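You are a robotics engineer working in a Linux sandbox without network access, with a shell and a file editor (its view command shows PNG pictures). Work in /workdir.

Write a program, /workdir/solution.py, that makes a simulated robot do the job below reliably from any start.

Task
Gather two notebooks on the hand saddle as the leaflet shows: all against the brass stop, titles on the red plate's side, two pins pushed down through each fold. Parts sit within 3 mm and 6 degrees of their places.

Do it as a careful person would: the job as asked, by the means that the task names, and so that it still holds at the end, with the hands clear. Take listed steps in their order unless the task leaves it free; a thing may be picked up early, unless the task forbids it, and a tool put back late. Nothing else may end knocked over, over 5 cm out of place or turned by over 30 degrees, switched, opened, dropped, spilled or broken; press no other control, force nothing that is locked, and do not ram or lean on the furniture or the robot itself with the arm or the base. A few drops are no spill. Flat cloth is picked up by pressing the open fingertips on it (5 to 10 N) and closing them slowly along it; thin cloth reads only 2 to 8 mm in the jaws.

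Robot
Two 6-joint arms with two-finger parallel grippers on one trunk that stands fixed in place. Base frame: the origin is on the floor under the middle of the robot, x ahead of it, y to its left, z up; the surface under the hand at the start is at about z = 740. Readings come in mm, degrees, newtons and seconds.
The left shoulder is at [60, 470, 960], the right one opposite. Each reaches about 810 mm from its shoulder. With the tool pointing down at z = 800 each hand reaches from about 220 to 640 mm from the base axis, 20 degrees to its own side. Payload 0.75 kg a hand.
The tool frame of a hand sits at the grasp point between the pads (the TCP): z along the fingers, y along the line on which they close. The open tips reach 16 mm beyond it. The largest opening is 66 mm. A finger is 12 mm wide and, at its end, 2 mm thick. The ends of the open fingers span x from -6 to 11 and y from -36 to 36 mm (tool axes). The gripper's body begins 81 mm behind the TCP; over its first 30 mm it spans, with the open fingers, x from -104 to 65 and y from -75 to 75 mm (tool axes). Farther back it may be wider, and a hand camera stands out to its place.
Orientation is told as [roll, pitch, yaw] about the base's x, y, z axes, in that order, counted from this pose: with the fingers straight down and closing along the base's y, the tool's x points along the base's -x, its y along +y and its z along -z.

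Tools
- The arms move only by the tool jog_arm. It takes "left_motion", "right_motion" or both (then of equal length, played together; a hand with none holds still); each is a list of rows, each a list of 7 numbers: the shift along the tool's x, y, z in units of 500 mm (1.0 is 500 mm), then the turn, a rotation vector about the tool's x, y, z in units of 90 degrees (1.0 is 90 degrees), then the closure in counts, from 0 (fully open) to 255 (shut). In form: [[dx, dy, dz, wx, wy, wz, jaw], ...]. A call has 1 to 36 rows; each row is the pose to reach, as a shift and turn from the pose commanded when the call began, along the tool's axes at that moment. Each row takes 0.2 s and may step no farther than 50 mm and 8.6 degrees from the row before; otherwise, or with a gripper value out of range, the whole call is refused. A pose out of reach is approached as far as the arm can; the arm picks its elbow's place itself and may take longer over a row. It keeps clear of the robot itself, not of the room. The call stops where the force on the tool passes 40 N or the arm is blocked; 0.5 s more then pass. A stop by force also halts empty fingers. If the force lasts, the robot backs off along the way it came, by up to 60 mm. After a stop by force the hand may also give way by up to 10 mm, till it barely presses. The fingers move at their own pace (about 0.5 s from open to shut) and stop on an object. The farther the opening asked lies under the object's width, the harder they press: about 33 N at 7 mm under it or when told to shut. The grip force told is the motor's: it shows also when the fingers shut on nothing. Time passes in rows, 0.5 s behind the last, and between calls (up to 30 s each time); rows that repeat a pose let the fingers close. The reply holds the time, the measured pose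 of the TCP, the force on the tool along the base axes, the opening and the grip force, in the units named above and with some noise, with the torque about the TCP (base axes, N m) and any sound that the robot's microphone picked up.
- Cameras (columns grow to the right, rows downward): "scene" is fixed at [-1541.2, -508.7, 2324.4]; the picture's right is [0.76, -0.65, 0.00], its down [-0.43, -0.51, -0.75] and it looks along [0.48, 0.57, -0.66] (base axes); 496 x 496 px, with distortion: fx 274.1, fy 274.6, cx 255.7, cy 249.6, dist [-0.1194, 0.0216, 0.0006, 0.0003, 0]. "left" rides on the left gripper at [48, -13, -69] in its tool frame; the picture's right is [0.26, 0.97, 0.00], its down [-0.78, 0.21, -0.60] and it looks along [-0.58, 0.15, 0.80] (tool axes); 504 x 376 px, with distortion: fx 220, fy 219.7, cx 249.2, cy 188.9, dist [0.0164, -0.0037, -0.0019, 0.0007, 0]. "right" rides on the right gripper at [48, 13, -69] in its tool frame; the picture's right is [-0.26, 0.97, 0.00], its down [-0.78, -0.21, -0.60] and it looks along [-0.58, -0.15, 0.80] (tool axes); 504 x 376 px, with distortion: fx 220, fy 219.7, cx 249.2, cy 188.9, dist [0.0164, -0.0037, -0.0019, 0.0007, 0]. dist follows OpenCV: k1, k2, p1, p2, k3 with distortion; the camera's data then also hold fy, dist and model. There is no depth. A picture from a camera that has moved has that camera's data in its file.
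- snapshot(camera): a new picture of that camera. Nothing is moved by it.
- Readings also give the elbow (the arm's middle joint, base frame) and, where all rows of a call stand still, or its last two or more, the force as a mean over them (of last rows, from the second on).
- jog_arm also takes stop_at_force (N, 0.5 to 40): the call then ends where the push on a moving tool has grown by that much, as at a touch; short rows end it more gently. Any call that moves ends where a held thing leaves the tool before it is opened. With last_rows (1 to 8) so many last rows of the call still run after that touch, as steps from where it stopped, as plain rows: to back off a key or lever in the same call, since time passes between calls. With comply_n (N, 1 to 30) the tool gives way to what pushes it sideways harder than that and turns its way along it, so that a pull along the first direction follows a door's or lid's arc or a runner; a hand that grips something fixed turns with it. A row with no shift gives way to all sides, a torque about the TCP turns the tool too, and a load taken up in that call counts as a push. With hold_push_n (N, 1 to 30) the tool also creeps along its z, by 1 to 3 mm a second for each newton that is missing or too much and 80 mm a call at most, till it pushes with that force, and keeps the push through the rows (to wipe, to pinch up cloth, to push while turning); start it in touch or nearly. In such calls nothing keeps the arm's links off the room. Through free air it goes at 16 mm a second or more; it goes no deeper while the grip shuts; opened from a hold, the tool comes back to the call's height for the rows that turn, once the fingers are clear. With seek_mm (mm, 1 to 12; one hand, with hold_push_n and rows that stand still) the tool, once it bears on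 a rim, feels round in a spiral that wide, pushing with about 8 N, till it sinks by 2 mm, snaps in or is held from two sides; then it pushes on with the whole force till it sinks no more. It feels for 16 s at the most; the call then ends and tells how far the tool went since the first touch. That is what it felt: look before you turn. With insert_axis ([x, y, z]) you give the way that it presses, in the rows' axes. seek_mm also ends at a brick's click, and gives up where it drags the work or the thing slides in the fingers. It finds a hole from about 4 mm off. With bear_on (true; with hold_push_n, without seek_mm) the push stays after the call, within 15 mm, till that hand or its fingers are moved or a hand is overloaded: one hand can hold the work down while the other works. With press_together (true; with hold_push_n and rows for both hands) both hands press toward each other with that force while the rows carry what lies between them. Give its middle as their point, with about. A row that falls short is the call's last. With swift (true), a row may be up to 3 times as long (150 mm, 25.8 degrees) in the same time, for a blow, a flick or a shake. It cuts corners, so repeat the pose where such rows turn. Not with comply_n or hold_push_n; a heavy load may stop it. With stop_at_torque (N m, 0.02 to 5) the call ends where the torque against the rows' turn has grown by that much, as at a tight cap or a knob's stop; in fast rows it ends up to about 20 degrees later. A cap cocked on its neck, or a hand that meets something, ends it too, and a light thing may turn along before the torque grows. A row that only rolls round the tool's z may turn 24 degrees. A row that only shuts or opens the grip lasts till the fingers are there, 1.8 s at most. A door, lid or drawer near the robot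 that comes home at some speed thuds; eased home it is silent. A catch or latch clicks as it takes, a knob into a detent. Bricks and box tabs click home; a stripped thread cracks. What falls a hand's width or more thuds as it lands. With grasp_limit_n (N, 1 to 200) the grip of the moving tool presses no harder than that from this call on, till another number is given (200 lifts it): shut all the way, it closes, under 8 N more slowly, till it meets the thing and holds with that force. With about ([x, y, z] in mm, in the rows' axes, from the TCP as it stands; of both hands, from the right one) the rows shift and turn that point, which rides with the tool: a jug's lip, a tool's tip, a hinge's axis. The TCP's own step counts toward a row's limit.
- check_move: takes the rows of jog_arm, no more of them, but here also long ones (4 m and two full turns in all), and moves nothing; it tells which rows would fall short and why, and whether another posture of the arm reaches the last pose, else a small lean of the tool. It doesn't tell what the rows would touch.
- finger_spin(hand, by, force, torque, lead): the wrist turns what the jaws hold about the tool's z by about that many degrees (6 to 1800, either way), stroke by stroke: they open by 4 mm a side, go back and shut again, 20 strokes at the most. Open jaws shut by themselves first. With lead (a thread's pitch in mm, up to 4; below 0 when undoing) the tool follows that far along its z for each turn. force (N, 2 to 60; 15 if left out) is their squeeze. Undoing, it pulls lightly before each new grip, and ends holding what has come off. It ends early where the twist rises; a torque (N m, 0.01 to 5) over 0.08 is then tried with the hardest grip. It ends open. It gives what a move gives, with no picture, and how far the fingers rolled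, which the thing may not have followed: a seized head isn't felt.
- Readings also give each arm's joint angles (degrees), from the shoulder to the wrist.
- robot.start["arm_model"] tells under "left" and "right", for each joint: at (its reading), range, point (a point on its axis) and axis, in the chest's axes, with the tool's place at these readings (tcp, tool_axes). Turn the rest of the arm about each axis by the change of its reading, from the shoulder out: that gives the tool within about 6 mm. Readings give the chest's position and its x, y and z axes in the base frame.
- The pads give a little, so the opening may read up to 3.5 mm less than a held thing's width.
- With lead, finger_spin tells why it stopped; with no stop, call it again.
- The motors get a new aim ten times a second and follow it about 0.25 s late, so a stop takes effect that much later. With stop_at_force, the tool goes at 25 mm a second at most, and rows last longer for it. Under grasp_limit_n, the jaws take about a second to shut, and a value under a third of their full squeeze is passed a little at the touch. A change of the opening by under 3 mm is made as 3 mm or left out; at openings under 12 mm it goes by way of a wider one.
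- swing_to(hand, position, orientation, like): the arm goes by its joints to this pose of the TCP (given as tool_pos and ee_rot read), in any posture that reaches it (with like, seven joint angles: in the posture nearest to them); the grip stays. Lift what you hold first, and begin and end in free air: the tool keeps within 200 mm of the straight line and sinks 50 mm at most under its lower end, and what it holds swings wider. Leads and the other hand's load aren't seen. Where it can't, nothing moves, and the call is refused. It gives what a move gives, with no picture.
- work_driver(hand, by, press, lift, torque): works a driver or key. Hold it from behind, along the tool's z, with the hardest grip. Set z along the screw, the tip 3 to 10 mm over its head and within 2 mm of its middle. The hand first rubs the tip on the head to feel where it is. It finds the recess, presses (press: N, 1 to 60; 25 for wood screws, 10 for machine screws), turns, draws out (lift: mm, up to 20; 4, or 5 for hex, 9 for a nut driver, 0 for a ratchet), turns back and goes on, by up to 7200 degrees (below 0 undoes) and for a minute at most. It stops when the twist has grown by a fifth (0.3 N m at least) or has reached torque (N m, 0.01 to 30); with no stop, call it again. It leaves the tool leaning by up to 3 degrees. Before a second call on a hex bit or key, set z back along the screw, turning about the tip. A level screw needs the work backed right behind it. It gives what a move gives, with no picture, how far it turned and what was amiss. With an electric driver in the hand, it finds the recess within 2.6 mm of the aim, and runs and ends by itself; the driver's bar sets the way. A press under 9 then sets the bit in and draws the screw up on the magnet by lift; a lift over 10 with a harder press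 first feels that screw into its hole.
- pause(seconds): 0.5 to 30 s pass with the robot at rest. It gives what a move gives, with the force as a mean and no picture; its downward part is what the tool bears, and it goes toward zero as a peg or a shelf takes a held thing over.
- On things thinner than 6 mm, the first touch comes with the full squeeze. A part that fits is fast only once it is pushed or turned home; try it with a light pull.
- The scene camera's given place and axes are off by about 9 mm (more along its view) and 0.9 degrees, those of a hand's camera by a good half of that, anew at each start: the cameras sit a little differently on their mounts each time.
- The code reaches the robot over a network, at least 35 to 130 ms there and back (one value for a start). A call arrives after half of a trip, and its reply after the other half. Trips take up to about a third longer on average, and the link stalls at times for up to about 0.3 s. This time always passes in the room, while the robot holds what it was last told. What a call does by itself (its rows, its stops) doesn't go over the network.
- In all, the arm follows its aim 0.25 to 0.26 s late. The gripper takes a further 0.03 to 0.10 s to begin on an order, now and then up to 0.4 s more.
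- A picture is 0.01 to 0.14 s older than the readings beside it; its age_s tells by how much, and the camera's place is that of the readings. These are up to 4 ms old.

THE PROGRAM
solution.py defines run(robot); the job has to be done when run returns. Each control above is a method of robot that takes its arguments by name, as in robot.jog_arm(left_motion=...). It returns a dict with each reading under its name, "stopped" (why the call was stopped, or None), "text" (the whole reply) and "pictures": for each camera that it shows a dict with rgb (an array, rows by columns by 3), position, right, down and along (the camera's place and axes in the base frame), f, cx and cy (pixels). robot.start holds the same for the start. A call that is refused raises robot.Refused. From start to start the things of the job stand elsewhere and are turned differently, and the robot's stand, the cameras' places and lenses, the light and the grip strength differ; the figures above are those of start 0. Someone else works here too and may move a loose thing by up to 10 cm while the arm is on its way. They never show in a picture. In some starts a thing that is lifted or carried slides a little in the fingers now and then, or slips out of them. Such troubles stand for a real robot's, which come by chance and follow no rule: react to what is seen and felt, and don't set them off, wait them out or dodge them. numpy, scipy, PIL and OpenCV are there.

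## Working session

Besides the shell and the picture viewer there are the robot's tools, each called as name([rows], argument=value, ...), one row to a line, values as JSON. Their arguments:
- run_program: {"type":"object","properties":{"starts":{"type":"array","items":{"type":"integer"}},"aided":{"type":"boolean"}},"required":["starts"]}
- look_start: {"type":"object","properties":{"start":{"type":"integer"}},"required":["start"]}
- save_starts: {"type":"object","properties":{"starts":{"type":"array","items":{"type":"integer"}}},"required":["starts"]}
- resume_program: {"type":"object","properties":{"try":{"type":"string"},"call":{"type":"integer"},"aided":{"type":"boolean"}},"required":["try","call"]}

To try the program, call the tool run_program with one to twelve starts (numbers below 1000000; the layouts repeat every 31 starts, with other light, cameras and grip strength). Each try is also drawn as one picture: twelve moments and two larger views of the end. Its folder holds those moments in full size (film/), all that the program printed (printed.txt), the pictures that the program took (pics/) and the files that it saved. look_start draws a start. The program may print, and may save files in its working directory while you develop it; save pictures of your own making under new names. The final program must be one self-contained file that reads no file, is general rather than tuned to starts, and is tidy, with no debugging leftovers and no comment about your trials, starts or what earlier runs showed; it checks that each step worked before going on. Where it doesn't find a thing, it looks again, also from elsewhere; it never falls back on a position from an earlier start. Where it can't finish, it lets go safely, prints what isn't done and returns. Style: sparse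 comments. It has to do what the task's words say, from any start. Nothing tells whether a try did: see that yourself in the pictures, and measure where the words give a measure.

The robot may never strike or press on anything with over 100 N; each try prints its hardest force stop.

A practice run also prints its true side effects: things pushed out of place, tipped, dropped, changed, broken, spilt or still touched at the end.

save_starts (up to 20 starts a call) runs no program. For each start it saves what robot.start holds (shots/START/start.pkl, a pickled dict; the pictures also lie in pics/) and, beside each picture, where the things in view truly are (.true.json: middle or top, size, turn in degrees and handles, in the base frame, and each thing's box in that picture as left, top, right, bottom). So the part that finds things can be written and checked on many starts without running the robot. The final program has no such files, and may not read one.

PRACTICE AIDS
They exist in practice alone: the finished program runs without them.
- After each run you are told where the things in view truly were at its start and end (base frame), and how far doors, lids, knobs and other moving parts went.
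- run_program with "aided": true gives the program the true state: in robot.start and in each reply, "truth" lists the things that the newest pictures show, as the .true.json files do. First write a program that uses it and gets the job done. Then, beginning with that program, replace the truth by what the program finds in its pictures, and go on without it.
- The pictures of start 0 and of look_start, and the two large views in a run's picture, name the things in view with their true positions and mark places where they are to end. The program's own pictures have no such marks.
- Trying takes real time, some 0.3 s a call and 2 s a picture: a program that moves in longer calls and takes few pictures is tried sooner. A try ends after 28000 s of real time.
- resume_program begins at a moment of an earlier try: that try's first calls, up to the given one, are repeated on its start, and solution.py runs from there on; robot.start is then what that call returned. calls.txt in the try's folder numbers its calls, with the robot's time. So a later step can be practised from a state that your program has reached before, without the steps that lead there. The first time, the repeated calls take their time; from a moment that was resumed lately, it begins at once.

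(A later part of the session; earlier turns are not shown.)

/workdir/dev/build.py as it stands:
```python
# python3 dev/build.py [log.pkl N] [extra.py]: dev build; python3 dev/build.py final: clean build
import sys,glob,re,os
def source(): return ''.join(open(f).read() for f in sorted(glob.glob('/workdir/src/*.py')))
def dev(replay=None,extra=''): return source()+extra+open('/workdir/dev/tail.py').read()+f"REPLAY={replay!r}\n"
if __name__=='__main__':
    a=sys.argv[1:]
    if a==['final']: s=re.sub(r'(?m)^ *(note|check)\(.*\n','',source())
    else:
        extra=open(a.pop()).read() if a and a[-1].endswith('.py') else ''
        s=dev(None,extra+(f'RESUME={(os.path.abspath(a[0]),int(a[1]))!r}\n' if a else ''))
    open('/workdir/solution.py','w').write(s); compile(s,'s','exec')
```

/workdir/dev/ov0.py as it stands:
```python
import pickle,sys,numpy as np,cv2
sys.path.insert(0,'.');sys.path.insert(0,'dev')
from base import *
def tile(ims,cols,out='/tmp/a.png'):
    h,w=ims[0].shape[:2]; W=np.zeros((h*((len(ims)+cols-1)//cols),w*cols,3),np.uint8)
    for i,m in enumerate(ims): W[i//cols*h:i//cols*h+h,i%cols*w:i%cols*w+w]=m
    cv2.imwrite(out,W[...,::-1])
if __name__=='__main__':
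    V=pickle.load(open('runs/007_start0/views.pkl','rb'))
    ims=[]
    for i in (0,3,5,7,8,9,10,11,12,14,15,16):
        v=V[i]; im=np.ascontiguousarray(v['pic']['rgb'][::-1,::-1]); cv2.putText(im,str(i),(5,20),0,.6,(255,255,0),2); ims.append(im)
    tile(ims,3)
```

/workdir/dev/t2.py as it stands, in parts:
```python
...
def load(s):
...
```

```bash
cd /workdir; sed -n 1,360p src/b_vision.py
```

```text
# ---------------------------------------------------------------- pictures

GATED = {"red": 0.1, "white": 0.45, "yellow": 0.45, "blue": 0.45, "teal": 0.55, "purple": 0.45}
Marks = namedtuple("Marks", "owner points tangents share shaft colour")


def ramp(value, low, high):
    return np.clip((value - low) / (high - low), 0, 1)


class View:
    """An undistorted picture of a hand camera with the readings that belong to it."""

    def __init__(self, hand, picture, readings, openings):
        self.hand, self.readings, self.openings = hand, readings, openings
        self.f, self.centre = picture["f"], np.array([picture["cx"], picture["cy"]])
        rgb = np.asarray(picture["rgb"], np.float32)
        self.size = np.array(rgb.shape[1::-1])
        lens = np.array([[self.f, 0, picture["cx"]], [0, picture.get("fy", self.f), picture["cy"]], [0, 0, 1]])
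        ideal = lens.copy()
        ideal[1, 1] = self.f
        maps = cv2.initUndistortRectifyMap(lens, np.array(picture.get("dist", np.zeros(5)), float), None, ideal,
                                           rgb.shape[1::-1], cv2.CV_32FC1)
        self.image = np.clip(cv2.remap(rgb, *maps, cv2.INTER_CUBIC, borderMode=cv2.BORDER_REPLICATE), 0, 255)
        self.clear = np.zeros(rgb.shape[:2], np.uint8)
        self.clear[(maps[0] > 3) & (maps[0] < self.size[0] - 4) & (maps[1] > 3) & (maps[1] < self.size[1] - 4)] = 1
        self.clear[[0, -1]] = self.clear[:, [0, -1]] = 0
        soft = cv2.GaussianBlur(self.image, (0, 0), 1.0) + 8
        self.tone = 100 * np.log(np.dstack([soft[..., 0] / soft[..., 1], soft[..., 2] / soft[..., 1], soft.max(2)]))
        self.camera, self.wood, self.maps = None, None, {}

    def project(self, points, camera=None):
        camera = self.camera if camera is None else camera
        p = (points - camera[:3, 3]) @ camera[:3, :3]
        depth = p[..., 2:]
        return np.where(depth > 5, self.f * p[..., :2] / np.maximum(depth, 5) + self.centre, -1e4)

    def at(self, image, pixels):
        p = np.clip(pixels + 0.5, 0, self.size - 1).astype(int)
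        return image[p[..., 1], p[..., 0]]

    def blank(self, pieces, margin):
        """Marks as hidden what convex pieces, given in the camera's frame, cover."""
        mask = np.zeros_like(self.clear)
        for p in (piece for piece in pieces if piece[:, 2].max() > 20):
            pixels = self.f * p[:, :2] / np.maximum(p[:, 2:], 4) + self.centre
            cv2.fillConvexPoly(mask, cv2.convexHull(np.round(pixels).astype(np.int32)), 1)
        self.clear[cv2.dilate(mask, cv2.getStructuringElement(cv2.MORPH_ELLIPSE, (margin, margin))) > 0] = 0

    def mask_fingers(self, mount):
        self.blank([apply(inv(mount), piece) for piece in finger_hulls(self.openings[self.hand])], 9)

    def colour(self, name):
        """How well each pixel suits a colour (0 to 1), judged against the board's wood."""
        if name not in self.maps:
            self.maps[name] = self.rate(name).astype(np.float32)
        return self.maps[name]

    def rate(self, name):
        if isinstance(name, tuple):
            return np.max([self.colour(one) for one in name], 0)
        if name == "edge":
            soft = cv2.GaussianBlur(self.image, (0, 0), 1.0)
            slope = np.sqrt(sum(cv2.Sobel(soft, cv2.CV_32F, *d) ** 2 for d in ((1, 0), (0, 1))).sum(2)) / 8
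            return cv2.GaussianBlur(ramp(slope, 3, 14), (0, 0), 1.0)
        if name == "line":
            soft = cv2.GaussianBlur(self.image, (0, 0), 0.8)
            return ramp(np.linalg.norm(soft - cv2.medianBlur(self.image.astype(np.uint8), 13), axis=2), 6, 36)
        red, blue, light = np.moveaxis(self.tone - self.wood, -1, 0)
        return {
            "white": lambda: ramp(blue, 7, 13) * ramp(-blue, -33, -27) * ramp(red, -22, -16) * ramp(-red, -4, 0)
            * ramp(light, -55, -35),
            "yellow": lambda: ramp(-blue, 12, 22) * ramp(red, -16, -9) * ramp(light, -70, -45),
            "blue": lambda: ramp(blue, 21, 29) * ramp(-red, 14, 21) * ramp(red, -55, -43) * ramp(light, -70, -45),
            "teal": lambda: ramp(blue, 6, 13) * ramp(-red, 8, 26) * (1 - self.colour("blue") * ramp(light, -35, -20)),
            "purple": lambda: ramp(red, 3, 16) * ramp(blue, 2, 12) * (1 - self.colour("red")),
            "red": lambda: ramp(red, 30, 55) * ramp(red - blue, 25, 45),
            "label": lambda: ramp(blue, 5, 11) * ramp(red, -24, -17) * ramp(-red, -7, -1),
            "plate": lambda: ramp(red, 6, 14) * ramp(blue, -2, 5),
            "brass": lambda: ramp(-blue, 8, 22) * ramp(red, -2, 5),
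            "steel": lambda: ramp(-light, 8, 20) * ramp(light, -85, -65) * ramp(red, -22, -15) * ramp(-red, -14, -7)
            * ramp(blue, -16, -8) * ramp(-blue, -28, -20),
        }[name]()

    def profile(self, image, pixels, normals, offsets, width=3.0):
        along = np.c_[normals[:, 1], -normals[:, 0]]
        rows = pixels[:, None] + offsets[None, :, None] * normals[:, None]
        strips = [(rows + k * along[:, None]).astype(np.float32) for k in np.linspace(-width, width, 5)]
        return np.mean([cv2.remap(image, s[..., 0], s[..., 1], cv2.INTER_CUBIC, borderMode=cv2.BORDER_REPLICATE)
                        for s in strips], 0)

    def contrast(self, pixels, normals, reach, marks=None):
        """Edge strength along each normal, and how well the colours on both sides suit the mark."""
        offsets = np.arange(-np.ceil(reach) - 6, np.ceil(reach) + 6.1, 0.5)
        slope = 2 * gaussian_filter1d(self.profile(self.image, pixels, normals, offsets), 1.2, 1, 1, mode="nearest")
        g = np.linalg.norm(slope, axis=2)
        gate = np.ones_like(g)
        if marks is None:
            return offsets, g, gate
        for k in np.flatnonzero(marks.shaft):
            half = int(np.clip(round(2 * SHAFT_RADIUS * self.f / np.linalg.norm(marks.points[k] - self.camera[:3, 3])), 3, 8))
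            g[k] = 1.5 * np.sqrt(np.maximum(-(np.roll(slope[k], half, 0) * np.roll(slope[k], -half, 0)).sum(1), 0))
        for colour, floor in GATED.items():
            rows = (marks.colour == colour) & ~marks.shaft
            if rows.any():
                shown = self.profile(self.colour(colour), pixels[rows], normals[rows], offsets)
                gate[rows] = floor + (1 - floor) * ramp(np.abs(np.roll(shown, 5, 1) - np.roll(shown, -5, 1)), 0.1, 0.6)
        return offsets, g, gate

    def find_edges(self, pixels, normals, reach, marks=None):
        """Offset (px) along each normal to the likeliest edge, and a weight for it."""
        reach = np.broadcast_to(reach, len(pixels))[:, None]
        offsets, g, gate = self.contrast(pixels, normals, reach.max(), marks)
        mid, near = g[:, 1:-1], offsets[1:-1]
        peaks = (mid > g[:, :-2]) & (mid >= g[:, 2:]) & (mid > 3) & (np.abs(near) <= reach + 0.5)
        merit = peaks * np.minimum(mid, 25) * gate[:, 1:-1] * np.exp(-0.5 * (near / (0.6 * reach)) ** 2)
        i, k = merit.argmax(1) + 1, np.arange(len(pixels))
        a, b, c = g[k, i - 1], g[k, i], g[k, i + 1]
        found = merit.max(1) > 0
        offset = offsets[i] + 0.25 * (a - c) / np.minimum(a - 2 * b + c, -1e-6)
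        return np.where(found, offset, 0), found * np.minimum(b / 12, 1) * gate[k, i]

    def normals(self, points, tangents, camera=None):
        step = unit(self.project(points + 0.3 * tangents, camera) - self.project(points, camera))
        return np.c_[-step[:, 1], step[:, 0]]


def fit_mount(views, given):
    """The camera's pose in the tool's frame, from the outline of the open fingers."""
    view = View.__new__(View)
    view.__dict__.update(views[0].__dict__, image=np.max([v.image for v in views], 0))
    points, tangents, inner = finger_outline(OPEN)
    normals = view.normals(points, tangents, given)
    normals *= np.sign(((view.project(points, given) - view.project(inner, given)) * normals).sum(1))[:, None]
    light = cv2.GaussianBlur(np.clip(view.image.max(2), 50, 110), (0, 0), 1.5)

    def score(tries):
        pixels = view.project(points - tries[:, None], given)
        return (view.at(light, pixels + 3 * normals) - view.at(light, pixels - 3 * normals)).mean(1)

    def mount(x):
        return pose(twist(x)[:3, :3] @ given[:3, :3], given[:3, 3] + x[3:])

    x = np.r_[0, 0, 0, climb(score, np.zeros(3), np.full(3, 9.0), 8, 3000)[0]]
    prior = np.array([6, 6, 6, 1e-3, 1e-3, 1e-3])
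    for reach in (5, 3, 2, 2):
        pixels = view.project(points, mount(x))
        offset, weight = view.find_edges(pixels, normals, reach)
        jac = np.array([((view.project(points, mount(x + d * 0.01)) - pixels) * normals).sum(1) * 100
                        for d in np.eye(6)]).T
        step = np.zeros(6)
        for _ in range(5):
            w = 4 * weight / (1 + ((offset - jac @ step) / (0.2 * reach)) ** 2)
            step = np.linalg.solve(jac.T @ (jac * w[:, None]) + np.diag(prior), jac.T @ (w * offset) - prior * x)
        x += step
    return mount(x)


# ---------------------------------------------------------------- the scene

class Thing:
    def __init__(self, kind, colour, local, parent, index):
        self.kind, self.colour, self.local, self.parent, self.index = kind, colour, local, parent, index
        self.shape = SHAPES[kind]
        self.tracked, self.facing, self.score, self.origin = kind != "pin", 0.0, 0.0, local
        self.support, self.samples = 0.0, 0
        self.block, self.stray = None, False

    def __repr__(self):
        return f"{self.colour} {self.kind}"


class Scene:
    """Kalman filter over the errors of both arms and the poses of all things."""

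    # joint zeros, sag under load, the shoulder's place, the tool's place, and a rest that changes with the posture
    ARM_SPREAD = np.r_[1.5, 1, 1, 2.5, 1.5, 2.5, 0.15, 0.3, 0.4, 0.3, 0.3, 0.3, 3, 3, 3, 0.3, 0.3, 0.3, 0.8, 0.8, 0.8,
                       0.15, 0.15, 0.15, 0.7, 0.7, 0.7]

    def __init__(self, stock):
        n = len(self.ARM_SPREAD)
        self.index = {hand: np.arange(n) + k * n for k, hand in enumerate(HANDS)}
        self.things = [Thing(kind, colour, shift(x=-3000), None, 2 * n + 6 * k + np.arange(6))
                       for k, (kind, colour) in enumerate(stock)]
        self.readings, self.openings, self.seen_at, self.mounts, self.wood = {}, {}, {}, {}, {}
        self.reset()

    def reset(self):
        self.errors = {hand: np.zeros(len(self.ARM_SPREAD)) for hand in HANDS}
        self.cov = np.diag(np.r_[self.ARM_SPREAD, self.ARM_SPREAD, np.zeros(6 * len(self.things))] ** 2)

    def put(self, thing, local, spread, parent=None):
        thing.local, thing.parent = local, parent
        self.cov[thing.index] = self.cov[:, thing.index] = 0
        self.loosen(thing, spread)

    def turn_round(self, thing):
        flip = np.array([-1, -1, 1, -1, -1, 1])
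        thing.local, thing.facing = thing.local @ turn(2, 180), -thing.facing
        self.cov[thing.index] *= flip[:, None]
        self.cov[:, thing.index] *= flip

    def loosen(self, thing, spread):
        """Adds doubt about a thing's turn and shift; a held thing turns about the fingertips."""
        lever = np.eye(6)
        if thing.parent in HANDS:
            lever[3:, :3] = np.radians(np.cross(apply(inv(thing.local), TIP), np.eye(3))).T
        self.cov[np.ix_(thing.index, thing.index)] += (lever * np.square(spread)) @ lever.T

    def tool(self, hand, q=None, errors=None):
        q = self.readings[hand] if q is None else q
        e = self.errors[hand] if errors is None else errors
        true = q + e[:6]
        true[[1, 2, 4]] += e[6:9] * gravity_load(hand, q)[[1, 2, 4]]
        base = shift(*shoulder(hand))
        return base @ twist(e[9:15]) @ inv(base) @ forward(hand, true) @ twist(e[15:21] + e[21:27])

    def tool_jacobian(self, hand):
        back, e = inv(self.tool(hand)), self.errors[hand]
        return np.array([untwist(back @ self.tool(hand, errors=e + d * 0.01)) * 100 for d in np.eye(len(e))]).T

    def joints_for(self, hand, goal):
        """The readings at which the tool truly has this pose."""
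        aim = goal
        for _ in range(4):
            aim = aim @ inv(self.tool(hand, joints(hand, aim))) @ goal
        return joints(hand, aim)

    def frame(self, of):
        if of is None:
            return np.eye(4)
        return self.tool(of) if of in HANDS else self.frame(of.parent) @ of.local

    def aim(self, view):
        self.readings.update(view.readings)
        view.camera = self.tool(view.hand) @ self.mounts[view.hand]

    def nudge(self, x):
        for hand in HANDS:
            self.errors[hand] = self.errors[hand] + x[self.index[hand]]
        for thing in self.things:
            thing.local = thing.local @ twist(x[thing.index])

    def triangles(self, without=()):
        return np.concatenate([apply(self.frame(t), t.shape.triangles) for t in self.things if t not in without])

    def mask_hand(self, view, hand):
        """Blanks what the other hand covers in a view."""
        self.aim(view)
        tool = self.tool(hand)
        view.blank([apply(inv(view.camera) @ tool, piece) for piece in finger_hulls(self.openings[hand]) + BODY_BOXES], 5)

    def masked(self, view, things):
        """A copy of a view in which these things are blanked."""
        view = copy.copy(view)
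        view.clear = view.clear.copy()
        view.blank([apply(inv(view.camera) @ self.frame(t), t.shape.edges.reshape(-1, 3)) for t in things], 5)
        return view

    def solids(self, without=()):
        """Poses and convex hulls of all that the hands must keep clear of."""
        things = [t for t in self.things if t not in without]
        return ([(self.frame(t), h) for t in things for h in t.shape.hulls]
                + [(t.block, PIN_BLOCK) for t in self.things if t.block is not None]
                + [(self.frame(self.things[0]), h) for h in AROUND_BOARD] + [(np.eye(4), h) for h in ROBOT + [TABLE]])

    def visible(self, view, points, without=()):
        ok = view.at(view.clear, view.project(points)) > 0
        ok[ok] = ~hidden(view.camera[:3, 3], points[ok], self.triangles(without))
        return ok

    def outline(self, view, things):
        """Evenly spaced visible marks on the things' edges and along the pins' shafts."""
        parts = [np.zeros((0, 9))]
        for number, thing in enumerate(things):
            shape, frame, pin = thing.shape, self.frame(thing), thing.kind == "pin"
            sight = apply(inv(frame), view.camera[:3, 3]) - shape.edges.mean(1)
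            a, b = (sight * shape.face_a).sum(1) > 0, (sight * shape.face_b).sum(1) > 0
            edges = [(edge, False) for edge in shape.edges[(a != b) | (a & b & shape.crease)]]
            if pin:
                standing_in_block = thing.parent is None and frame[2, 2] > 0.9
                edges.append(([(0, 0, -PIN_HEAD - 1), (0, 0, -34 if standing_in_block else 3 - PIN_LENGTH)], True))
            for edge, shaft in edges:
                start, end = apply(frame, edge)
                length = np.linalg.norm(end - start)
                if length < (1 if pin else 5):
                    continue
                line = np.linspace(start, end, int(length / 4) + 3)
                pixels = view.project(line)
                inside = ((pixels > -20) & (pixels < view.size + 20)).all(1)
                if inside.sum() < 2:
                    continue
                run = np.r_[0, np.cumsum(np.linalg.norm(np.diff(pixels[inside], axis=0), axis=1))]
                count = max(int((run[-1] - 4) / (4 if pin else 7)), int(pin))
                if count < 1:
                    continue
                spots = 2 + (np.arange(count) + 0.5) * (run[-1] - 4) / count
                points = np.array([np.interp(spots, run, c) for c in line[inside].T]).T
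                parts.append(np.c_[points, np.tile(np.r_[(end - start) / length, number, 1 / (1 + count / 12), shaft], (count, 1))])
        rows = np.concatenate(parts)
        rows = rows[self.visible(view, rows[:, :3])]
        owner = rows[:, 6].astype(int)
        return Marks(owner, rows[:, :3], rows[:, 3:6], rows[:, 7], rows[:, 8] > 0, np.array([t.colour for t in things])[owner])

    def jacobian(self, view, things, owner, points, normals, arms):
        """Change of each point's picture along its normal with every unknown."""
        p = apply(inv(view.camera), points)
        slope = np.c_[normals, -(normals * p[:, :2]).sum(1) / p[:, 2]] * view.f / p[:, 2:] @ view.camera[:3, :3].T
        jac = np.zeros((len(points), len(self.cov)))

        def add(of, rows, sign):
            m = self.frame(of)
            block = sign * np.c_[np.radians(np.cross(points[rows] - m[:3, 3], slope[rows])) @ m[:3, :3],
                                 slope[rows] @ m[:3, :3]]
            if of in HANDS:
                jac[np.ix_(rows, self.index[of])] += block @ arms[of]
            else:
                jac[np.ix_(rows, of.index)] += block

        add(view.hand, np.arange(len(points)), -1)
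        for number, of in enumerate(things):
            while of is not None:
                add(of, np.flatnonzero(owner == number), 1)
                of = None if of in HANDS else of.parent
        return jac, p[:, 2]

    def coarse_step(self, view, pixels, normals, jac, marks):
        """Draws from the present uncertainty till the model lies on strong edges."""
        values, vectors = np.linalg.eigh(self.cov)
        root = vectors * np.sqrt(np.maximum(values, 0))
        u, s, vt = np.linalg.svd(jac @ root, full_matrices=False)
        k = int(np.clip((s > 0.4 * np.sqrt(len(pixels))).sum(), 1, 14))
        offsets, g, gate = view.contrast(pixels, normals, 30, marks)
        g = gaussian_filter1d(np.minimum(g, 12) * gate, 2.2, 1) * marks.share[:, None]
        rows = np.arange(len(pixels))

        def score(tries):
            columns = np.round(2 * (tries @ (u[:, :k] * s[:k]).T - offsets[0])).astype(int)
            return g[rows, np.clip(columns, 0, len(offsets) - 1)].sum(1) - 4 * (tries ** 2).sum(1)

        return root @ vt[:k].T @ climb(score, np.zeros(k), np.ones(k), 10, 1500)[0]

    def observe(self, view, without=()):
        """Corrects the unknowns by the things at rest in a picture."""
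        self.mask_hand(view, HANDS[view.hand == "left"])
        self.judge_light(view)
        for hand in HANDS:
            self.forget_posture(hand)
        things, saddle = [t for t in self.things if t.tracked and t.parent not in HANDS and t not in without], self.things[1]
        before = self.state()
        self.fit(view, things)
        if saddle in things and saddle.samples >= 30 and saddle.support < 0.7:
            first, support = self.state(), saddle.support
            self.restore(before)
            self.loosen(saddle, (0.1, 0.1, 1, 4, 2, 0.2))
            self.fit(view, things)
            note("refit", round(support, 2), round(saddle.support, 2), saddle.samples, untwist(inv(first[2][1]["local"]) @ saddle.local)[2:5]) if saddle.support > support + 0.15 else 0
            if saddle.support < support + 0.15:
                self.restore(first)
```

```bash
cd /workdir; sed -n 361,700p src/b_vision.py
```

```text
                self.aim(view)

    def track(self, view, thing, spread, others=()):
        """Fits one thing that may have shifted by spread or more; a fold also at other offsets along its ridge."""
        before, start, results = self.state(), thing.local, []

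        def attempt(scale, along=0.0):
            self.restore(before)
            thing.local = thing.local @ shift(along)
            self.loosen(thing, scale * np.array(spread) + (0, 0, 0, 3 * bool(along), 0, 0))
            self.fit(view, [thing])
            ends = self.end_contrast(view, thing) if thing.kind in FOLDS else 1
            merit = thing.support + 0.8 * ends - 0.04 * scale - 0.08 * bool(along)
            thing.support = min(thing.support, ends + 0.2)
            results.append((merit, self.state()))
            return thing.support > 0.85 and ends > 0.9

        if not attempt(1) and not attempt(3) and thing.kind in FOLDS:
            self.restore(results[0][1])
            fitted = (inv(start) @ thing.local)[0, 3]
            self.aim(view)
            others = [fitted + self.overshoot(view, thing), *others]
        for along in others:
            if abs(along) > 3:
                attempt(1, along)
        self.restore(max(results, key=lambda result: result[0])[1])
        self.aim(view)
        note("OVERSHOOT", (inv(start) @ thing.local)[0, 3]) if np.argmax([r[0] for r in results]) > 1 else 0

    def end_contrast(self, view, fold):
        """How far the two sides of a fold's fitted ends differ; those of a printed line do not."""
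        marks = self.outline(view, [fold])
        ends = np.abs(marks.tangents @ self.frame(fold)[:3, 0]) < 0.5
        if not ends.any():
            return 0.85
        points = marks.points[ends]
        sides = view.profile(view.image, view.project(points), view.normals(points, marks.tangents[ends]), np.array([-4.5, 4.5]))
        return (ramp(np.linalg.norm(sides[:, 0] - sides[:, 1], axis=1), 8, 30).sum() + 3.4) / (ends.sum() + 4)

    def overshoot(self, view, fold):
        """How far along the ridge a fold's colour ends from its fitted ends."""
        frame, offsets, merit = self.frame(fold), np.arange(-66, 67, 2.0), 0
        eye = apply(inv(frame), view.camera[:3, 3])
        for end in (-1, 1):
            rim = leaf_points([end * FOLD_LENGTH / 2], np.arange(4, 84, 6))
            rim = rim[np.sign(rim[:, 1]) * eye[1] + (eye[2] - FOLD_HEIGHT) * SLOPE > 8]
            points = apply(frame, rim + offsets[:, None, None] * (1, 0, 0))
            seen = self.visible(view, points.reshape(-1, 3), [fold]).reshape(points.shape[:2])
            shown = np.where(seen, view.at(view.colour(fold.colour), view.project(points)), np.nan)
            merit += end * np.nansum([np.roll(shown, k, 0) - np.roll(shown, -k, 0) for k in (1, 2, 3)], (0, 2))[3:-3]
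        return offsets[3 + merit.argmax()] * (merit.max() > 3)

    def state(self):
        return dict(self.errors), self.cov.copy(), [dict(vars(thing)) for thing in self.things]

    def restore(self, state):
        self.errors, self.cov = dict(state[0]), state[1].copy()
        for thing, values in zip(self.things, state[2]):
            vars(thing).update(values)

    def fit(self, view, things):
        arms = {hand: self.tool_jacobian(hand) for hand in HANDS}
        x, cov = np.zeros(len(self.cov)), self.cov
        for thing in things:
            thing.support, thing.samples = 0.0, 0
        for limit in (None, 7, 4, 2.5, 2):
            self.aim(view)
            marks = self.outline(view, things)
            if len(marks.points) < 6:
                break
            pixels, normals = view.project(marks.points), view.normals(marks.points, marks.tangents)
            jac, depth = self.jacobian(view, things, marks.owner, marks.points, normals, arms)
            doubt = np.sqrt(((jac @ self.cov) * jac).sum(1))
            if limit is None:
                if np.percentile(doubt, 90) > 1.8:
                    x = self.coarse_step(view, pixels, normals, jac, marks)
                    self.nudge(x)
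                continue
            reach = np.clip(3 * doubt, 2, limit)
            offset, weight = view.find_edges(pixels, normals, reach, marks)
            noise = 0.3 ** 2 + (0.2 * view.f / depth) ** 2
            wanted, new = offset + jac @ x, x
            for k in range(6):
                miss = wanted - jac @ new
                w = weight * marks.share / noise / (1 + miss ** 2 / np.maximum(noise * 1.5, (reach / (2 + k)) ** 2)) ** 2
                gain = np.eye(len(x)) + self.cov @ (jac.T @ (jac * w[:, None]))
                new = np.linalg.solve(gain, self.cov @ (jac.T @ (w * wanted)))
            cov = np.linalg.solve(gain, self.cov)
            self.nudge(new - x)
            x = new
            good = (weight > 0.2) & (np.abs(wanted - jac @ x) < 0.4 + 1.2 * np.sqrt(noise))
            for number, thing in enumerate(things):
                own = marks.owner == number
                thing.samples, thing.support = own.sum(), good[own].sum() / max(own.sum(), 1)
        self.cov = (cov + cov.T) / 2
        self.aim(view)

    def forget_posture(self, hand):
        q, rest = self.readings[hand], self.index[hand][21:]
        keep = 0.97 * np.exp(-np.abs(q - self.seen_at.get(hand, q)).max() / 25)
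        self.seen_at[hand] = q
        self.errors[hand] = self.errors[hand] * np.r_[np.ones(21), np.full(6, keep)]
        self.cov[rest] *= keep
        self.cov[:, rest] *= keep
        self.cov[rest, rest] += (1 - keep ** 2) * self.ARM_SPREAD[21:] ** 2

    def judge_light(self, view):
        points = apply(self.frame(self.things[0]), grid(np.arange(-405, 406, 15), np.arange(-145, 146, 15), [0]))
        tones = view.at(view.tone, view.project(points[self.visible(view, points)]))
        tones = tones[wooden(tones)]
        if len(tones) > 40:
            self.wood[view.hand] = np.r_[np.median(tones[:, :2], 0), np.percentile(tones[:, 2], 60)]
        view.wood, view.maps = self.wood.get(view.hand, np.array([10.0, -21, 528])), {}

    def colour_share(self, view, thing, points, colour):
        """Mean suitability of the visible ones among a thing's points, and their share."""
        points = apply(self.frame(thing), points)
        seen = points[self.visible(view, points)]
        return (view.at(view.colour(colour), view.project(seen)).mean() if len(seen) else 0.0), len(seen) / len(points)

    def near_flank(self, view, x, offsets, depths):
        """Pixels on the cover's side that faces the camera, by their way from the hole at x, and the scale there."""
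        frame, points = self.frame(self.things[1]) @ shift(x, 0, HOLE_Z - FOLD_HEIGHT), leaf_points(offsets, depths)
        eye = apply(inv(frame), view.camera[:3, 3])
        return view.project(apply(frame, points[points[:, 1] * eye[1] > 0])), view.f / np.linalg.norm(eye - points[0])

    def notch(self, view, x):
        """How far along the ridge the cover's dark hole is seen from x; None if it does not show."""
        offsets = np.arange(-8, 8.1, 0.25)
        pixels = self.near_flank(view, x, offsets, (0, 0.5, 1, 1.5))[0].astype(np.float32).reshape(len(offsets), -1, 2)
        light = cv2.remap(view.image.max(2), pixels[..., 0], pixels[..., 1], cv2.INTER_CUBIC).mean(1)
        dark = gaussian_filter1d(np.maximum(1 - light / max(np.median(light), 1), 0), 4) * (abs(offsets) < 4.6)
        return offsets[dark.argmax()] if dark.max() > 0.25 and view.at(view.clear, pixels[16:-16]).all() else None

    def shaft_outside(self, view, x, depth):
        """Whether a pin's shaft shows in front of the cover, down to this depth under the hole at x."""
        pixels, scale = self.near_flank(view, x, [0], np.linspace(5, np.clip(depth, 6, 16), 8))
        across = unit(pixels[-1] - pixels[0])[::-1] * (-1, 1) * scale
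        pixels = pixels + np.arange(-11, 11.1, 0.5)[:, None, None] * across
        hue = np.where(view.at(view.clear, pixels), view.at(view.tone[..., 0], pixels), np.nan)
        left, right = np.nan_to_num(hue[6:-6] - hue[:-12]), np.nan_to_num(hue[6:-6] - hue[12:])
        streak = np.median(np.minimum(abs(left), abs(right)) * (left * right > 0), 1).max()
        note("outside", streak.round()) if streak > 17 else 0
        return streak > 27

    def judge_facing(self, view, thing):
        """Adds to the evidence that the title or the red plate lies on the thing's -y side."""
        if thing.kind == "saddle":
            points, normal, colour = grid(np.arange(-138, -55, 4), (-44, -48, -52), [12.7]), (0, 0, 1), "plate"
        else:
            points, normal, colour = leaf_points(np.arange(35, 57, 3), np.arange(18, 54, 5)), (0, -0.94, 0.34), "label"
            points = points[points[:, 1] < 0] - (0, 0.5, 0)
        for sign, side in ((1, np.eye(4)), (-1, turn(2, 180))):
            sight = apply(inv(self.frame(thing) @ side), view.camera[:3, 3]) - points.mean(0)
            clarity = min(max(unit(sight) @ normal - 0.15, 0) * 600 / np.linalg.norm(sight), 1)
            shown, share = self.colour_share(view, thing, apply(side, points), colour)
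            thing.facing += sign * clarity * share * np.clip((shown - 0.3) / 0.3, -0.7, 1)


# ---------------------------------------------------------------- finding things

def leaf_points(xs, depths):
    """Points on both outer faces of a fold, by their depth under the ridge."""
    g = grid(xs, (-1, 1), depths)
    return np.c_[g[:, 0], g[:, 1] * (1.1 + g[:, 2] * SLOPE), FOLD_HEIGHT - g[:, 2]]


def template(kind, colour):
    """Groups of points with the colour that they should show and their weight."""
    if kind == "saddle":
        g = grid((-145, -100, -55, 55, 100, 145), (-1, 1), (15, 60, 100))
        stop = grid([0], (-1, 1), (8, 35, 60, 85, 110))
        rim = np.r_[grid(np.linspace(-150, 150, 9), [0], [RIDGE_Z]), grid(np.linspace(-150, 150, 7), (-55, 55), [5]),
                    grid((-165, 165), (-35, 0, 35), [5])]
        return [(np.c_[g[:, 0], g[:, 1] * g[:, 2] * SLOPE, RIDGE_Z - g[:, 2]], colour, 0.6),
                (np.c_[stop[:, 0], stop[:, 1] * (2 + stop[:, 2] * SLOPE), 144 - stop[:, 2]], "brass", 0.8),
                (rim, "edge", 0.6)]
    if kind == "pin":
        head = np.array([(0, 0, -2), (0, 0, -8), (0, 0, -14), (4, 0, -8), (-4, 0, -8), (0, 4, -8), (0, -4, -8)], float)
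        return [(head, "red", 1.6), (np.c_[ring(24, 6), np.full(6, -8)], "red", -0.6)]
    rim = np.r_[leaf_points((-70, 70), (15, 43, 70)), leaf_points((-50, -17, 17, 50), [FOLD_HEIGHT]),
                grid((-50, -17, 17, 50), [0], [FOLD_HEIGHT])]
    beyond = np.r_[leaf_points((-84, 84), (10, 45, 80)), grid((-50, 0, 50), [0], [FOLD_HEIGHT + 22])]
    return [(leaf_points((-64, -32, 0, 32, 64), (7, 43, 79)), colour, 1.3), (rim, "edge", 0.7), (beyond, colour, -0.5)]


def rests(tries, z):
    """Rotations and positions for rows of x, y, yaw and, if given, pitch, roll and rise."""
    full = np.pad(tries, ((0, 0), (0, 6 - tries.shape[1])))
    return Rotation.from_euler("ZYX", full[:, 2:5], degrees=True).as_matrix(), np.c_[full[:, :2], z + full[:, 5]]


def match(views, groups, rots, places):
    total = 0
    for points, colour, weight in groups:
        world = (points @ rots.transpose(0, 2, 1) + places[:, None]).astype(np.float32)
        seen, shown = 0, 0
        for view in views:
            pixels = view.project(world, view.camera.astype(np.float32))
            clear = view.at(view.clear, pixels)
            seen, shown = seen + clear.sum(1), shown + (clear * view.at(view.colour(colour), pixels)).sum(1)
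        total = total + weight * shown / (seen + 0.25 * len(points))
    return total


def refine(views, groups, guess, spread, tilts):
    """Score and pose of the best match near a guess."""
    def score(tries):
        return match(views, groups, *rests(tries, guess[2, 3]))

    first = np.r_[guess[:2, 3], Rotation.from_matrix(guess[:3, :3]).as_euler("ZYX", degrees=True), 0]
    best, top = climb(score, first, (spread, spread, 6, 0, 0, 0), 5, 200)
    if tilts:
        tilted, higher = climb(score, best - (0, 0, 0, 0, 0, 2), (5, 5, 3, 4, 7, 3), 9, 300)
        best, top = (tilted, higher) if higher > top + 0.06 else (best, top)
    rots, places = rests(best[None], guess[2, 3])
    return top, pose(rots[0], places[0])


def search(views, kind, colour, centre, count, z=BOARD_Z):
    """Likely poses of a thing round the board's centre, each with its score (about 1.5 when right)."""
    groups = template(kind, colour)
    step, apart = (5, 25) if kind == "pin" else (12, 55)
    spots = grid(*[np.arange(c - e, c + e + 1, step) for c, e in zip(centre, (290, 560))])
    probe = {"pin": groups[:1], "saddle": groups[1:2]}.get(kind, [(grid([0], [0], (25, 50, 75)), colour, 1)])
    merit = match(views, probe, *rests(np.c_[spots, np.zeros(len(spots))], z))
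    spots = spots[np.argsort(-merit)[:220 * count]]
    yaws = [0] if kind == "pin" else np.arange(0, 180, 12)
    tries = np.c_[np.repeat(spots, len(yaws), 0), np.tile(yaws, len(spots))]
    merit, found = match(views, groups, *rests(tries, z)), []
    for _ in range(count + 2):
        first = tries[merit.argmax()]
        merit[np.linalg.norm(tries[:, :2] - first[:2], axis=1) < apart] = -9
        found.append(refine(views, groups, standing(*first, z), 0.6 * step, kind in FOLDS))
    return found


def stray_heads(views, centre, count):
    """Scores and poses of pin heads at any height."""
    groups, found = template("pin", "red"), []
    for z in np.arange(TABLE_Z + 14, BOARD_Z + 215, 14):
        for top, m in distinct(search(views, "pin", "red", centre, count, z), 18):
            if top > 0.5:
                place, top = climb(lambda tries: match(views, groups, np.eye(3)[None], tries), m[:3, 3], np.full(3, 5.0), 5, 150)
                found.append((top, shift(*place)))
    return found


def pin_poses(views, head):
    """The likeliest poses of a pin whose head is at about this place."""
    shaft = grid([0], [0], np.linspace(3 - PIN_LENGTH, -PIN_HEAD - 4, 10))
    groups = [(points + (0, 0, PIN_HEAD / 2), colour, weight) for points, colour, weight in (
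        (np.concatenate([np.c_[ring(5, 6), np.full(6, z)] for z in (-1.5, 1.5 - PIN_HEAD)]), "red", 1.5),
        (np.concatenate([np.c_[ring(11, 6), np.full(6, z)] for z in (3, -3 - PIN_HEAD)]), "red", -1),
        (shaft, "line", 1.5))]

    def frames(tries):
        return Rotation.from_euler("ZY", tries[:, 3:], degrees=True).as_matrix(), tries[:, :3]

    def score(tries):
        return match(views, groups, *frames(tries))

    ways = grid(np.arange(0, 360, 4), np.arange(3, 92, 4))
    head = climb(lambda tries: score(np.c_[tries, np.zeros((len(tries), 2))]), head, np.full(3, 4.0), 6, 300)[0]
    tries = np.c_[np.tile(head, (len(ways), 1)), ways]
    merit, axes, poses = score(tries), frames(tries)[0][:, :, 2], []
    for _ in range(4):
        first = merit.argmax()
        merit[axes @ axes[first] > 0.9] = -9
        best, top = climb(score, tries[first], (1.5, 1.5, 1.5, 3, 3), 7, 300)
        poses.append((top, pose(frames(best[None])[0][0], best[:3]) @ shift(z=PIN_HEAD / 2)))
    return sorted(poses, key=lambda item: -item[0])


def distinct(found, apart):
    kept = []
    for top, m in sorted(found, key=lambda item: -item[0]):
        if all(np.linalg.norm(m[:2, 3] - other[:2, 3]) > apart for _, other in kept):
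            kept.append((top, m))
    return kept


def wooden(tones):
    return (tones[..., 0] > -4) & (tones[..., 0] < 26) & (tones[..., 1] > -40) & (tones[..., 1] < -6) & (tones[..., 2] > 450)


def board_border(view, hue):
    """Rays through the pixels where bright wood of this hue meets the green table."""
    red, blue, light = np.moveaxis(view.tone, -1, 0)
    wood = wooden(view.tone) & (np.abs(red - hue[0]) < 7) & (blue - hue[1] < 6.5) & (blue - hue[1] > -12)
    table = (red < -9) & (red > -36) & (blue > -32) & (blue < -4) & (light > 370)
    wood, table = (cv2.dilate(light * cv2.erode((m & (view.clear > 0)).astype(np.uint8), np.ones((5, 5))), np.ones((9, 9)))
                   for m in (wood, table))
    pixels = np.argwhere((table > 0) & (wood > table + 15) & (view.clear > 0))[::12, ::-1]
    return unit(np.c_[pixels - view.centre, np.full(len(pixels), view.f)])


def find_board(scene, views):
    """The board's pose; also sets a first guess of the joint zeros."""
    hues = {}
    for hand in HANDS:
        tones = np.concatenate([view.tone[wooden(view.tone) & (view.clear > 0)] for view in views if view.hand == hand])
        expect(len(tones) > 1000, "the board is not in sight")
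        hues[hand] = np.median(tones[tones[:, 2] > np.median(tones[:, 2])], 0)
    borders = [board_border(view, hues[view.hand]) for view in views]
    outward = np.array([(1, 0, 0), (0, 1, 0), (-1, 0, 0), (0, -1, 0)], float)
    half = np.array([420.0, 160, 420, 160])

    def misses(x):
        for k, hand in enumerate(HANDS):
            scene.errors[hand][:6] = x[3 + 6 * k:9 + 6 * k]
        back, parts = inv(standing(*x[:3])), []
        for view, rays in zip(views, borders):
            scene.aim(view)
            camera = back @ view.camera
            eye, rays = camera[:3, 3], rays @ camera[:3, :3].T
            ground = eye + rays * (eye[2] / np.maximum(-rays[:, 2:], 0.1))
            side = (ground @ outward.T - half).argmax(1)
            edge = outward * half[:, None] - np.outer(outward @ eye > half, (0, 0, BOARD_Z - TABLE_Z))
            planes = unit(np.cross(edge - eye, np.cross(outward, (0, 0, 1))))
            parts.append(view.f * (rays * planes[side]).sum(1))
        return np.concatenate(parts)

    def cost(x, scale):
        m = misses(x) / scale
        return np.r_[m / np.sqrt(1 + m ** 2), 1.5 * x[3:] / np.tile(scene.ARM_SPREAD[:6], 2)]

    best = None
    for place in ((470, 20), (540, 90), (430, -50)):
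        x = np.r_[place, -90, np.zeros(12)]
        for scale in (40, 15, 6, 3):
            fit = least_squares(cost, x, args=(scale,), x_scale=np.r_[8, 8, np.ones(13)], max_nfev=12)
            x = fit.x
        best = fit if best is None or fit.cost < best.cost else best
        if np.mean(np.abs(misses(best.x)) < 4) > 0.8:
            break
    return standing(*best.x[:3])
```

```bash
cd /workdir; grep -n -E "survey|facing|plan |TROUBLE" runs/043_start96/notes.txt | cut -c1-190 | head -70; cat dev/sv2.py
```

```text
1:[19] survey [4.9, 1.4, 1.0] [1.5, 1.7, 1.6, 1.6, 1.5, 1.7, 1.5, 1.4, 1.1, 1.4, 1.4, 1.5, 1.5]
2:[37] survey [14.8, 4.4, 2.8] [1.5, 1.7, 1.6, 1.7, 1.6, 1.7, 1.5, 1.5, 1.1, 1.5, 1.5, 1.5, 1.6]
3:[55] survey [27.6, 7.4, 4.9] [1.5, 1.7, 1.7, 1.7, 1.7, 1.7, 1.6, 1.5, 1.1, 1.5, 1.5, 1.5, 1.5]
4:[55] plan white section 1 right 7.8 False SPINE along-25 across-8 off4 cam+1 [ -0.1   0.0  -4.3 268.9  56.7  -0.9]
14:[76] plan white section 1 right 1.3 True LEAF along40 across20 off65 cam-1 [  0.0   0.0   0.0 106.0   0.0  48.0]
26:[100] slide plan white section right 0.2 along23 across-22 off73 cam-1
35:[112] plan white section -1 left 1.8 True LEAF along-40 across-20 off-65 cam+1 [   0.0    0.0    0.0 -106.0    0.0   48.0]
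47:[135] slide plan white section left 0.1 along-21 across-32 off-73 cam+1
61:[164] plan yellow section -1 left 6.2 False SPINE along-35 across-0 off4 cam+1 [  -0.1    0.0   -0.1 -299.3   59.9   -0.7]
74:[196] plan yellow section -1 left 2.2 True LEAF along-40 across20 off-65 cam+1 [   0.0    0.0    0.0 -106.0    0.0   52.0]
86:[216] slide plan yellow section left 0.1 along-21 across-32 off-73 cam+1
107:[255] plan yellow section 1 right 4.7 False SPINE along30 across-0 off-4 cam+1 [  -0.1    0.0   41.6  157.9 -132.9   -0.7]
116:[271] plan yellow section 1 right 2.3 True LEAF along-32 across-20 off-65 cam+1 [ -0.0   0.0 180.0 106.0   0.0  52.0]
130:[296] slide plan yellow section right 0.2 along-23 across22 off-73 cam+1
139:[308] plan blue section 1 right 1.5 True LEAF along40 across20 off65 cam-1 [  0.0   0.0   0.0 106.0   0.0  56.0]
151:[330] slide plan blue section right 0.2 along21 across-32 off73 cam-1
165:[348] plan blue section -1 left 1.8 True LEAF along32 across-20 off65 cam-1 [   0.0    0.0  180.0 -106.0    0.0   56.0]
177:[373] slide plan blue section left 0.1 along21 across32 off73 cam-1
199:[410] plan teal cover -1 left 1.7 False LEAF along40 across-20 off65 cam-1 [  -0.1    0.0  -44.9 -238.9  -80.4   -0.8]
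201:[412] facing 8.4
204:[414] facing 9.4
206:[416] facing 10.3
211:[431] plan teal cover -1 left 1.2 True LEAF along-40 across-20 off-65 cam+1 [   0.0    0.0    0.0 -106.0    0.0   60.0]
213:[433] facing 10.3
215:[435] facing 10.3
217:[437] facing 10.3
221:[445] TROUBLE the teal cover has shifted in the fingers
223:[473] survey [27.6, 12.0, 5.9] [1.3, 1.7, 1.7, 1.7, 1.7, 1.7, 1.6, 1.6, 1.1, 1.4, 1.4, 1.5, 1.5]
224:[491] survey [27.6, 16.7, 7.7] [1.3, 1.7, 1.7, 1.7, 1.7, 1.7, 1.6, 1.7, 1.1, 1.5, 1.5, 1.5, 1.5]
225:[509] survey [27.6, 21.7, 11.0] [1.3, 1.7, 1.7, 1.7, 1.7, 1.7, 1.6, 1.7, 1.1, 1.5, 1.5, 1.5, 1.5]
226:[509] plan teal cover -1 left 1.2 True LEAF along-40 across-20 off-65 cam+1 [   0.0    0.0    0.0 -106.0   -0.0   60.0]
228:[511] facing 21.7
230:[513] facing 21.7
232:[515] facing 21.7
242:[534] slide plan teal cover left 0.1 along-21 across-32 off-73 cam+1
244:[536] facing 21.7
246:[538] facing 21.7
249:[540] facing 21.7
253:[547] facing 21.7
256:[549] facing 21.7
260:[556] facing 21.7
262:[557] plan purple cover 1 right 1.4 False LEAF along-40 across-20 off-65 cam+1 [  -0.0    0.0 -165.2  306.9  -72.6   -1.7]
265:[560] facing 11.0
267:[562] facing 11.0
269:[564] facing 11.0
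273:[575] plan purple cover 1 right 1.4 True LEAF along40 across20 off65 cam-1 [  0.0   0.0   0.0 106.0   0.0  60.0]
275:[577] facing 11.0
277:[579] facing 11.0
280:[581] facing 11.0
288:[596] slide plan purple cover right 0.1 along21 across-32 off73 cam-1
290:[598] facing 10.8
292:[600] facing 10.2
295:[602] facing 9.7
299:[607] facing 9.3
302:[609] facing 8.8
306:[615] facing 8.6
308:[616] pin plan 39.0 right 0.1 along16 across-20 off39 cam+1
322:[655] pin plan -39.0 left 0.8 along-22 across-28 off-39 cam-1
357:[794] pin plan 109.0 right 0.0 along13 across-16 off109 cam+1
371:[829] pin plan -109.0 left 0.1 along-16 across-20 off-109 cam-1
# survey-only replay: python3 dev/sv2.py RUN troublecall
import sys,pickle; sys.path[:0]=['/workdir','/workdir/dev']
import rp
run,n=sys.argv[1],int(sys.argv[2])
EXTRA=f'''
def assemble(job):
    REC.log=REC.old[:{n}]; job.plan=NO_PLAN._replace(cost=1)
    for t in job.loose():
        if t.parent: job.scene.put(t,job.scene.frame(t),LOOSE[t.kind])
    Arm.swing=lambda s,m:None; Arm.grip=lambda s,*a:None
    def snap(self,_s=Arm.snap):
        while REC.old[len(REC.log)][0]!='snapshot':
            e=REC.old[len(REC.log)]; REC.log.append(e)
            if not isinstance(e[2],str): self.read(e[2])
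        return _s(self)
    Arm.snap=snap
    job.survey(); REC.truth=[]
    for e in REC.log[{n}:]:
        if e[0]=='snapshot' and e[2].get('truth'):
            t=e[2]['truth']; REC.truth+=t['things'] if isinstance(t,dict) else t
    for t in job.loose(): check('sv',job,t)
    raise EndOfLog
Job.assemble=assemble
'''
rp.replay(run,10**6,(),extra=EXTRA,first=n)
```

```bash
cd /workdir; cat dev/rp.py; cat dev/im.py; python3 dev/im.py 043_start96 1 4 2 4 6 8 11 13 15 17 560 562 577 600
```

```text
# offline replay from the last saved state: [SRC=src_v9] [CROP=n] python3 dev/rp.py scale cols RUN call... [RUN call...] -> overlays
import sys,os,glob,pickle; sys.path[:0]=['/workdir','/workdir/dev']
import build; from ov0 import tile
if os.environ.get('SRC'): build.source=lambda:''.join(open(f).read() for f in sorted(glob.glob(f'/workdir/{os.environ["SRC"]}/*.py')))
def replay(run,n=10**6,want=(),scale=1,crop=None,quiet=False,extra='',dots=True,first=None):
    log=f'/workdir/runs/{run}/log.pkl'; first=min(want) if first is None and want else first
    if first:
        ks=[k for k in pickle.load(open(log,'rb')).get('states',{}) if k<first]
        if ks: extra+=f'RESUME={(log,max(ks))!r}\n'
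    G={}; exec(build.dev((log,n),extra),G); ims={}; np=G['np']; cv2=G['cv2']
    if quiet: G['note']=lambda *a:None
    lk=G['Job'].look
    def look(job,arm,thing=None,*a,**k):
        v=lk(job,arm,thing,*a,**k); sc=job.scene; c=len(G['REC'].log); G['JOB']=job; G['VIEW']=v
        if c in want:
            P=sc.outline(v,[t for t in sc.things if t.tracked or t is thing]).points; px=v.project(P); im=(v.image+(1-v.clear[...,None])*(0,0,40)).clip(0,255).astype(np.uint8)
            if crop:
                a=np.clip(v.project(G["apply"](sc.frame(thing),(0,0,-35*(thing.kind=="pin")))).astype(int)-crop//2,0,v.size-crop); im=im[a[1]:a[1]+crop,a[0]:a[0]+crop]; px=px-a
            im=cv2.resize(im,None,fx=scale,fy=scale,interpolation=cv2.INTER_CUBIC)
            for a in px if dots else (): cv2.circle(im,tuple(((a+.5)*scale*16-8).astype(int)),18,(255,0,255),-1,cv2.LINE_AA,4)
            im=np.ascontiguousarray(im[::-1,::-1]); cv2.putText(im,str(c),(5,20),0,.6,(255,255,0),2); ims[c]=im
        return v
    G['Job'].look=look; G['run'](None)
    return G,[ims[c] for c in want if c in ims]
if __name__=='__main__':
    a=sys.argv; ims=[]; jobs=[]
    for x in a[3:]:
        if 'start' in x: jobs.append((x,[]))
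        else: jobs[-1][1].append(int(x))
    for run,want in jobs: ims+=replay(run,max(want),want,float(a[1]),quiet=not os.environ.get('LOUD'),crop=int(os.environ.get('CROP',0)))[1]
    if ims: tile(ims,int(a[2]))
# python3 dev/im.py RUN scale cols call... : raw pictures of a log
import sys,pickle,numpy as np,cv2; sys.path[:0]=['/workdir','/workdir/dev']
from ov0 import tile
def pics(spec,scale):
    ims=[]; L=None
    for a in spec:
        if 'start' in a: L=pickle.load(open(f'/workdir/runs/{a}/log.pkl','rb'))['log']; continue
        n,kw,r=L[int(a)-1]; im=cv2.imdecode(r['pictures'][kw['camera']]['rgb'],1)
        im=np.ascontiguousarray(cv2.resize(im,None,fx=scale,fy=scale,interpolation=cv2.INTER_CUBIC)[::-1,::-1]); cv2.putText(im,a,(5,20),0,.6,(255,255,0),2); ims.append(im)
    return ims
if __name__=='__main__': tile(pics([sys.argv[1]]+sys.argv[4:],float(sys.argv[2])),int(sys.argv[3]))Traceback (most recent call last):
  File "/workdir/dev/im.py", line 11, in <module>
    if __name__=='__main__': tile(pics([sys.argv[1]]+sys.argv[4:],float(sys.argv[2])),int(sys.argv[3]))
                                  ~~~~^^^^^^^^^^^^^^^^^^^^^^^^^^^^^^^^^^^^^^^^^^^^^^^
  File "/workdir/dev/im.py", line 8, in pics
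    n,kw,r=L[int(a)-1]; im=cv2.imdecode(r['pictures'][kw['camera']]['rgb'],1)
                                                      ~~^^^^^^^^^^
KeyError: 'camera'
```

```bash
cd /workdir; python3 -c "
import pickle
L=pickle.load(open('runs/043_start96/log.pkl','rb'))['log']
print([i+1 for i,e in enumerate(L[:20]) if e[0]=='snapshot'])"; python3 dev/im.py 043_start96 0.9 4 3 5 7 9 12 14 16 18 560 562 577 600
```

```text
[3, 5, 7, 9, 12, 14, 16, 18]
```

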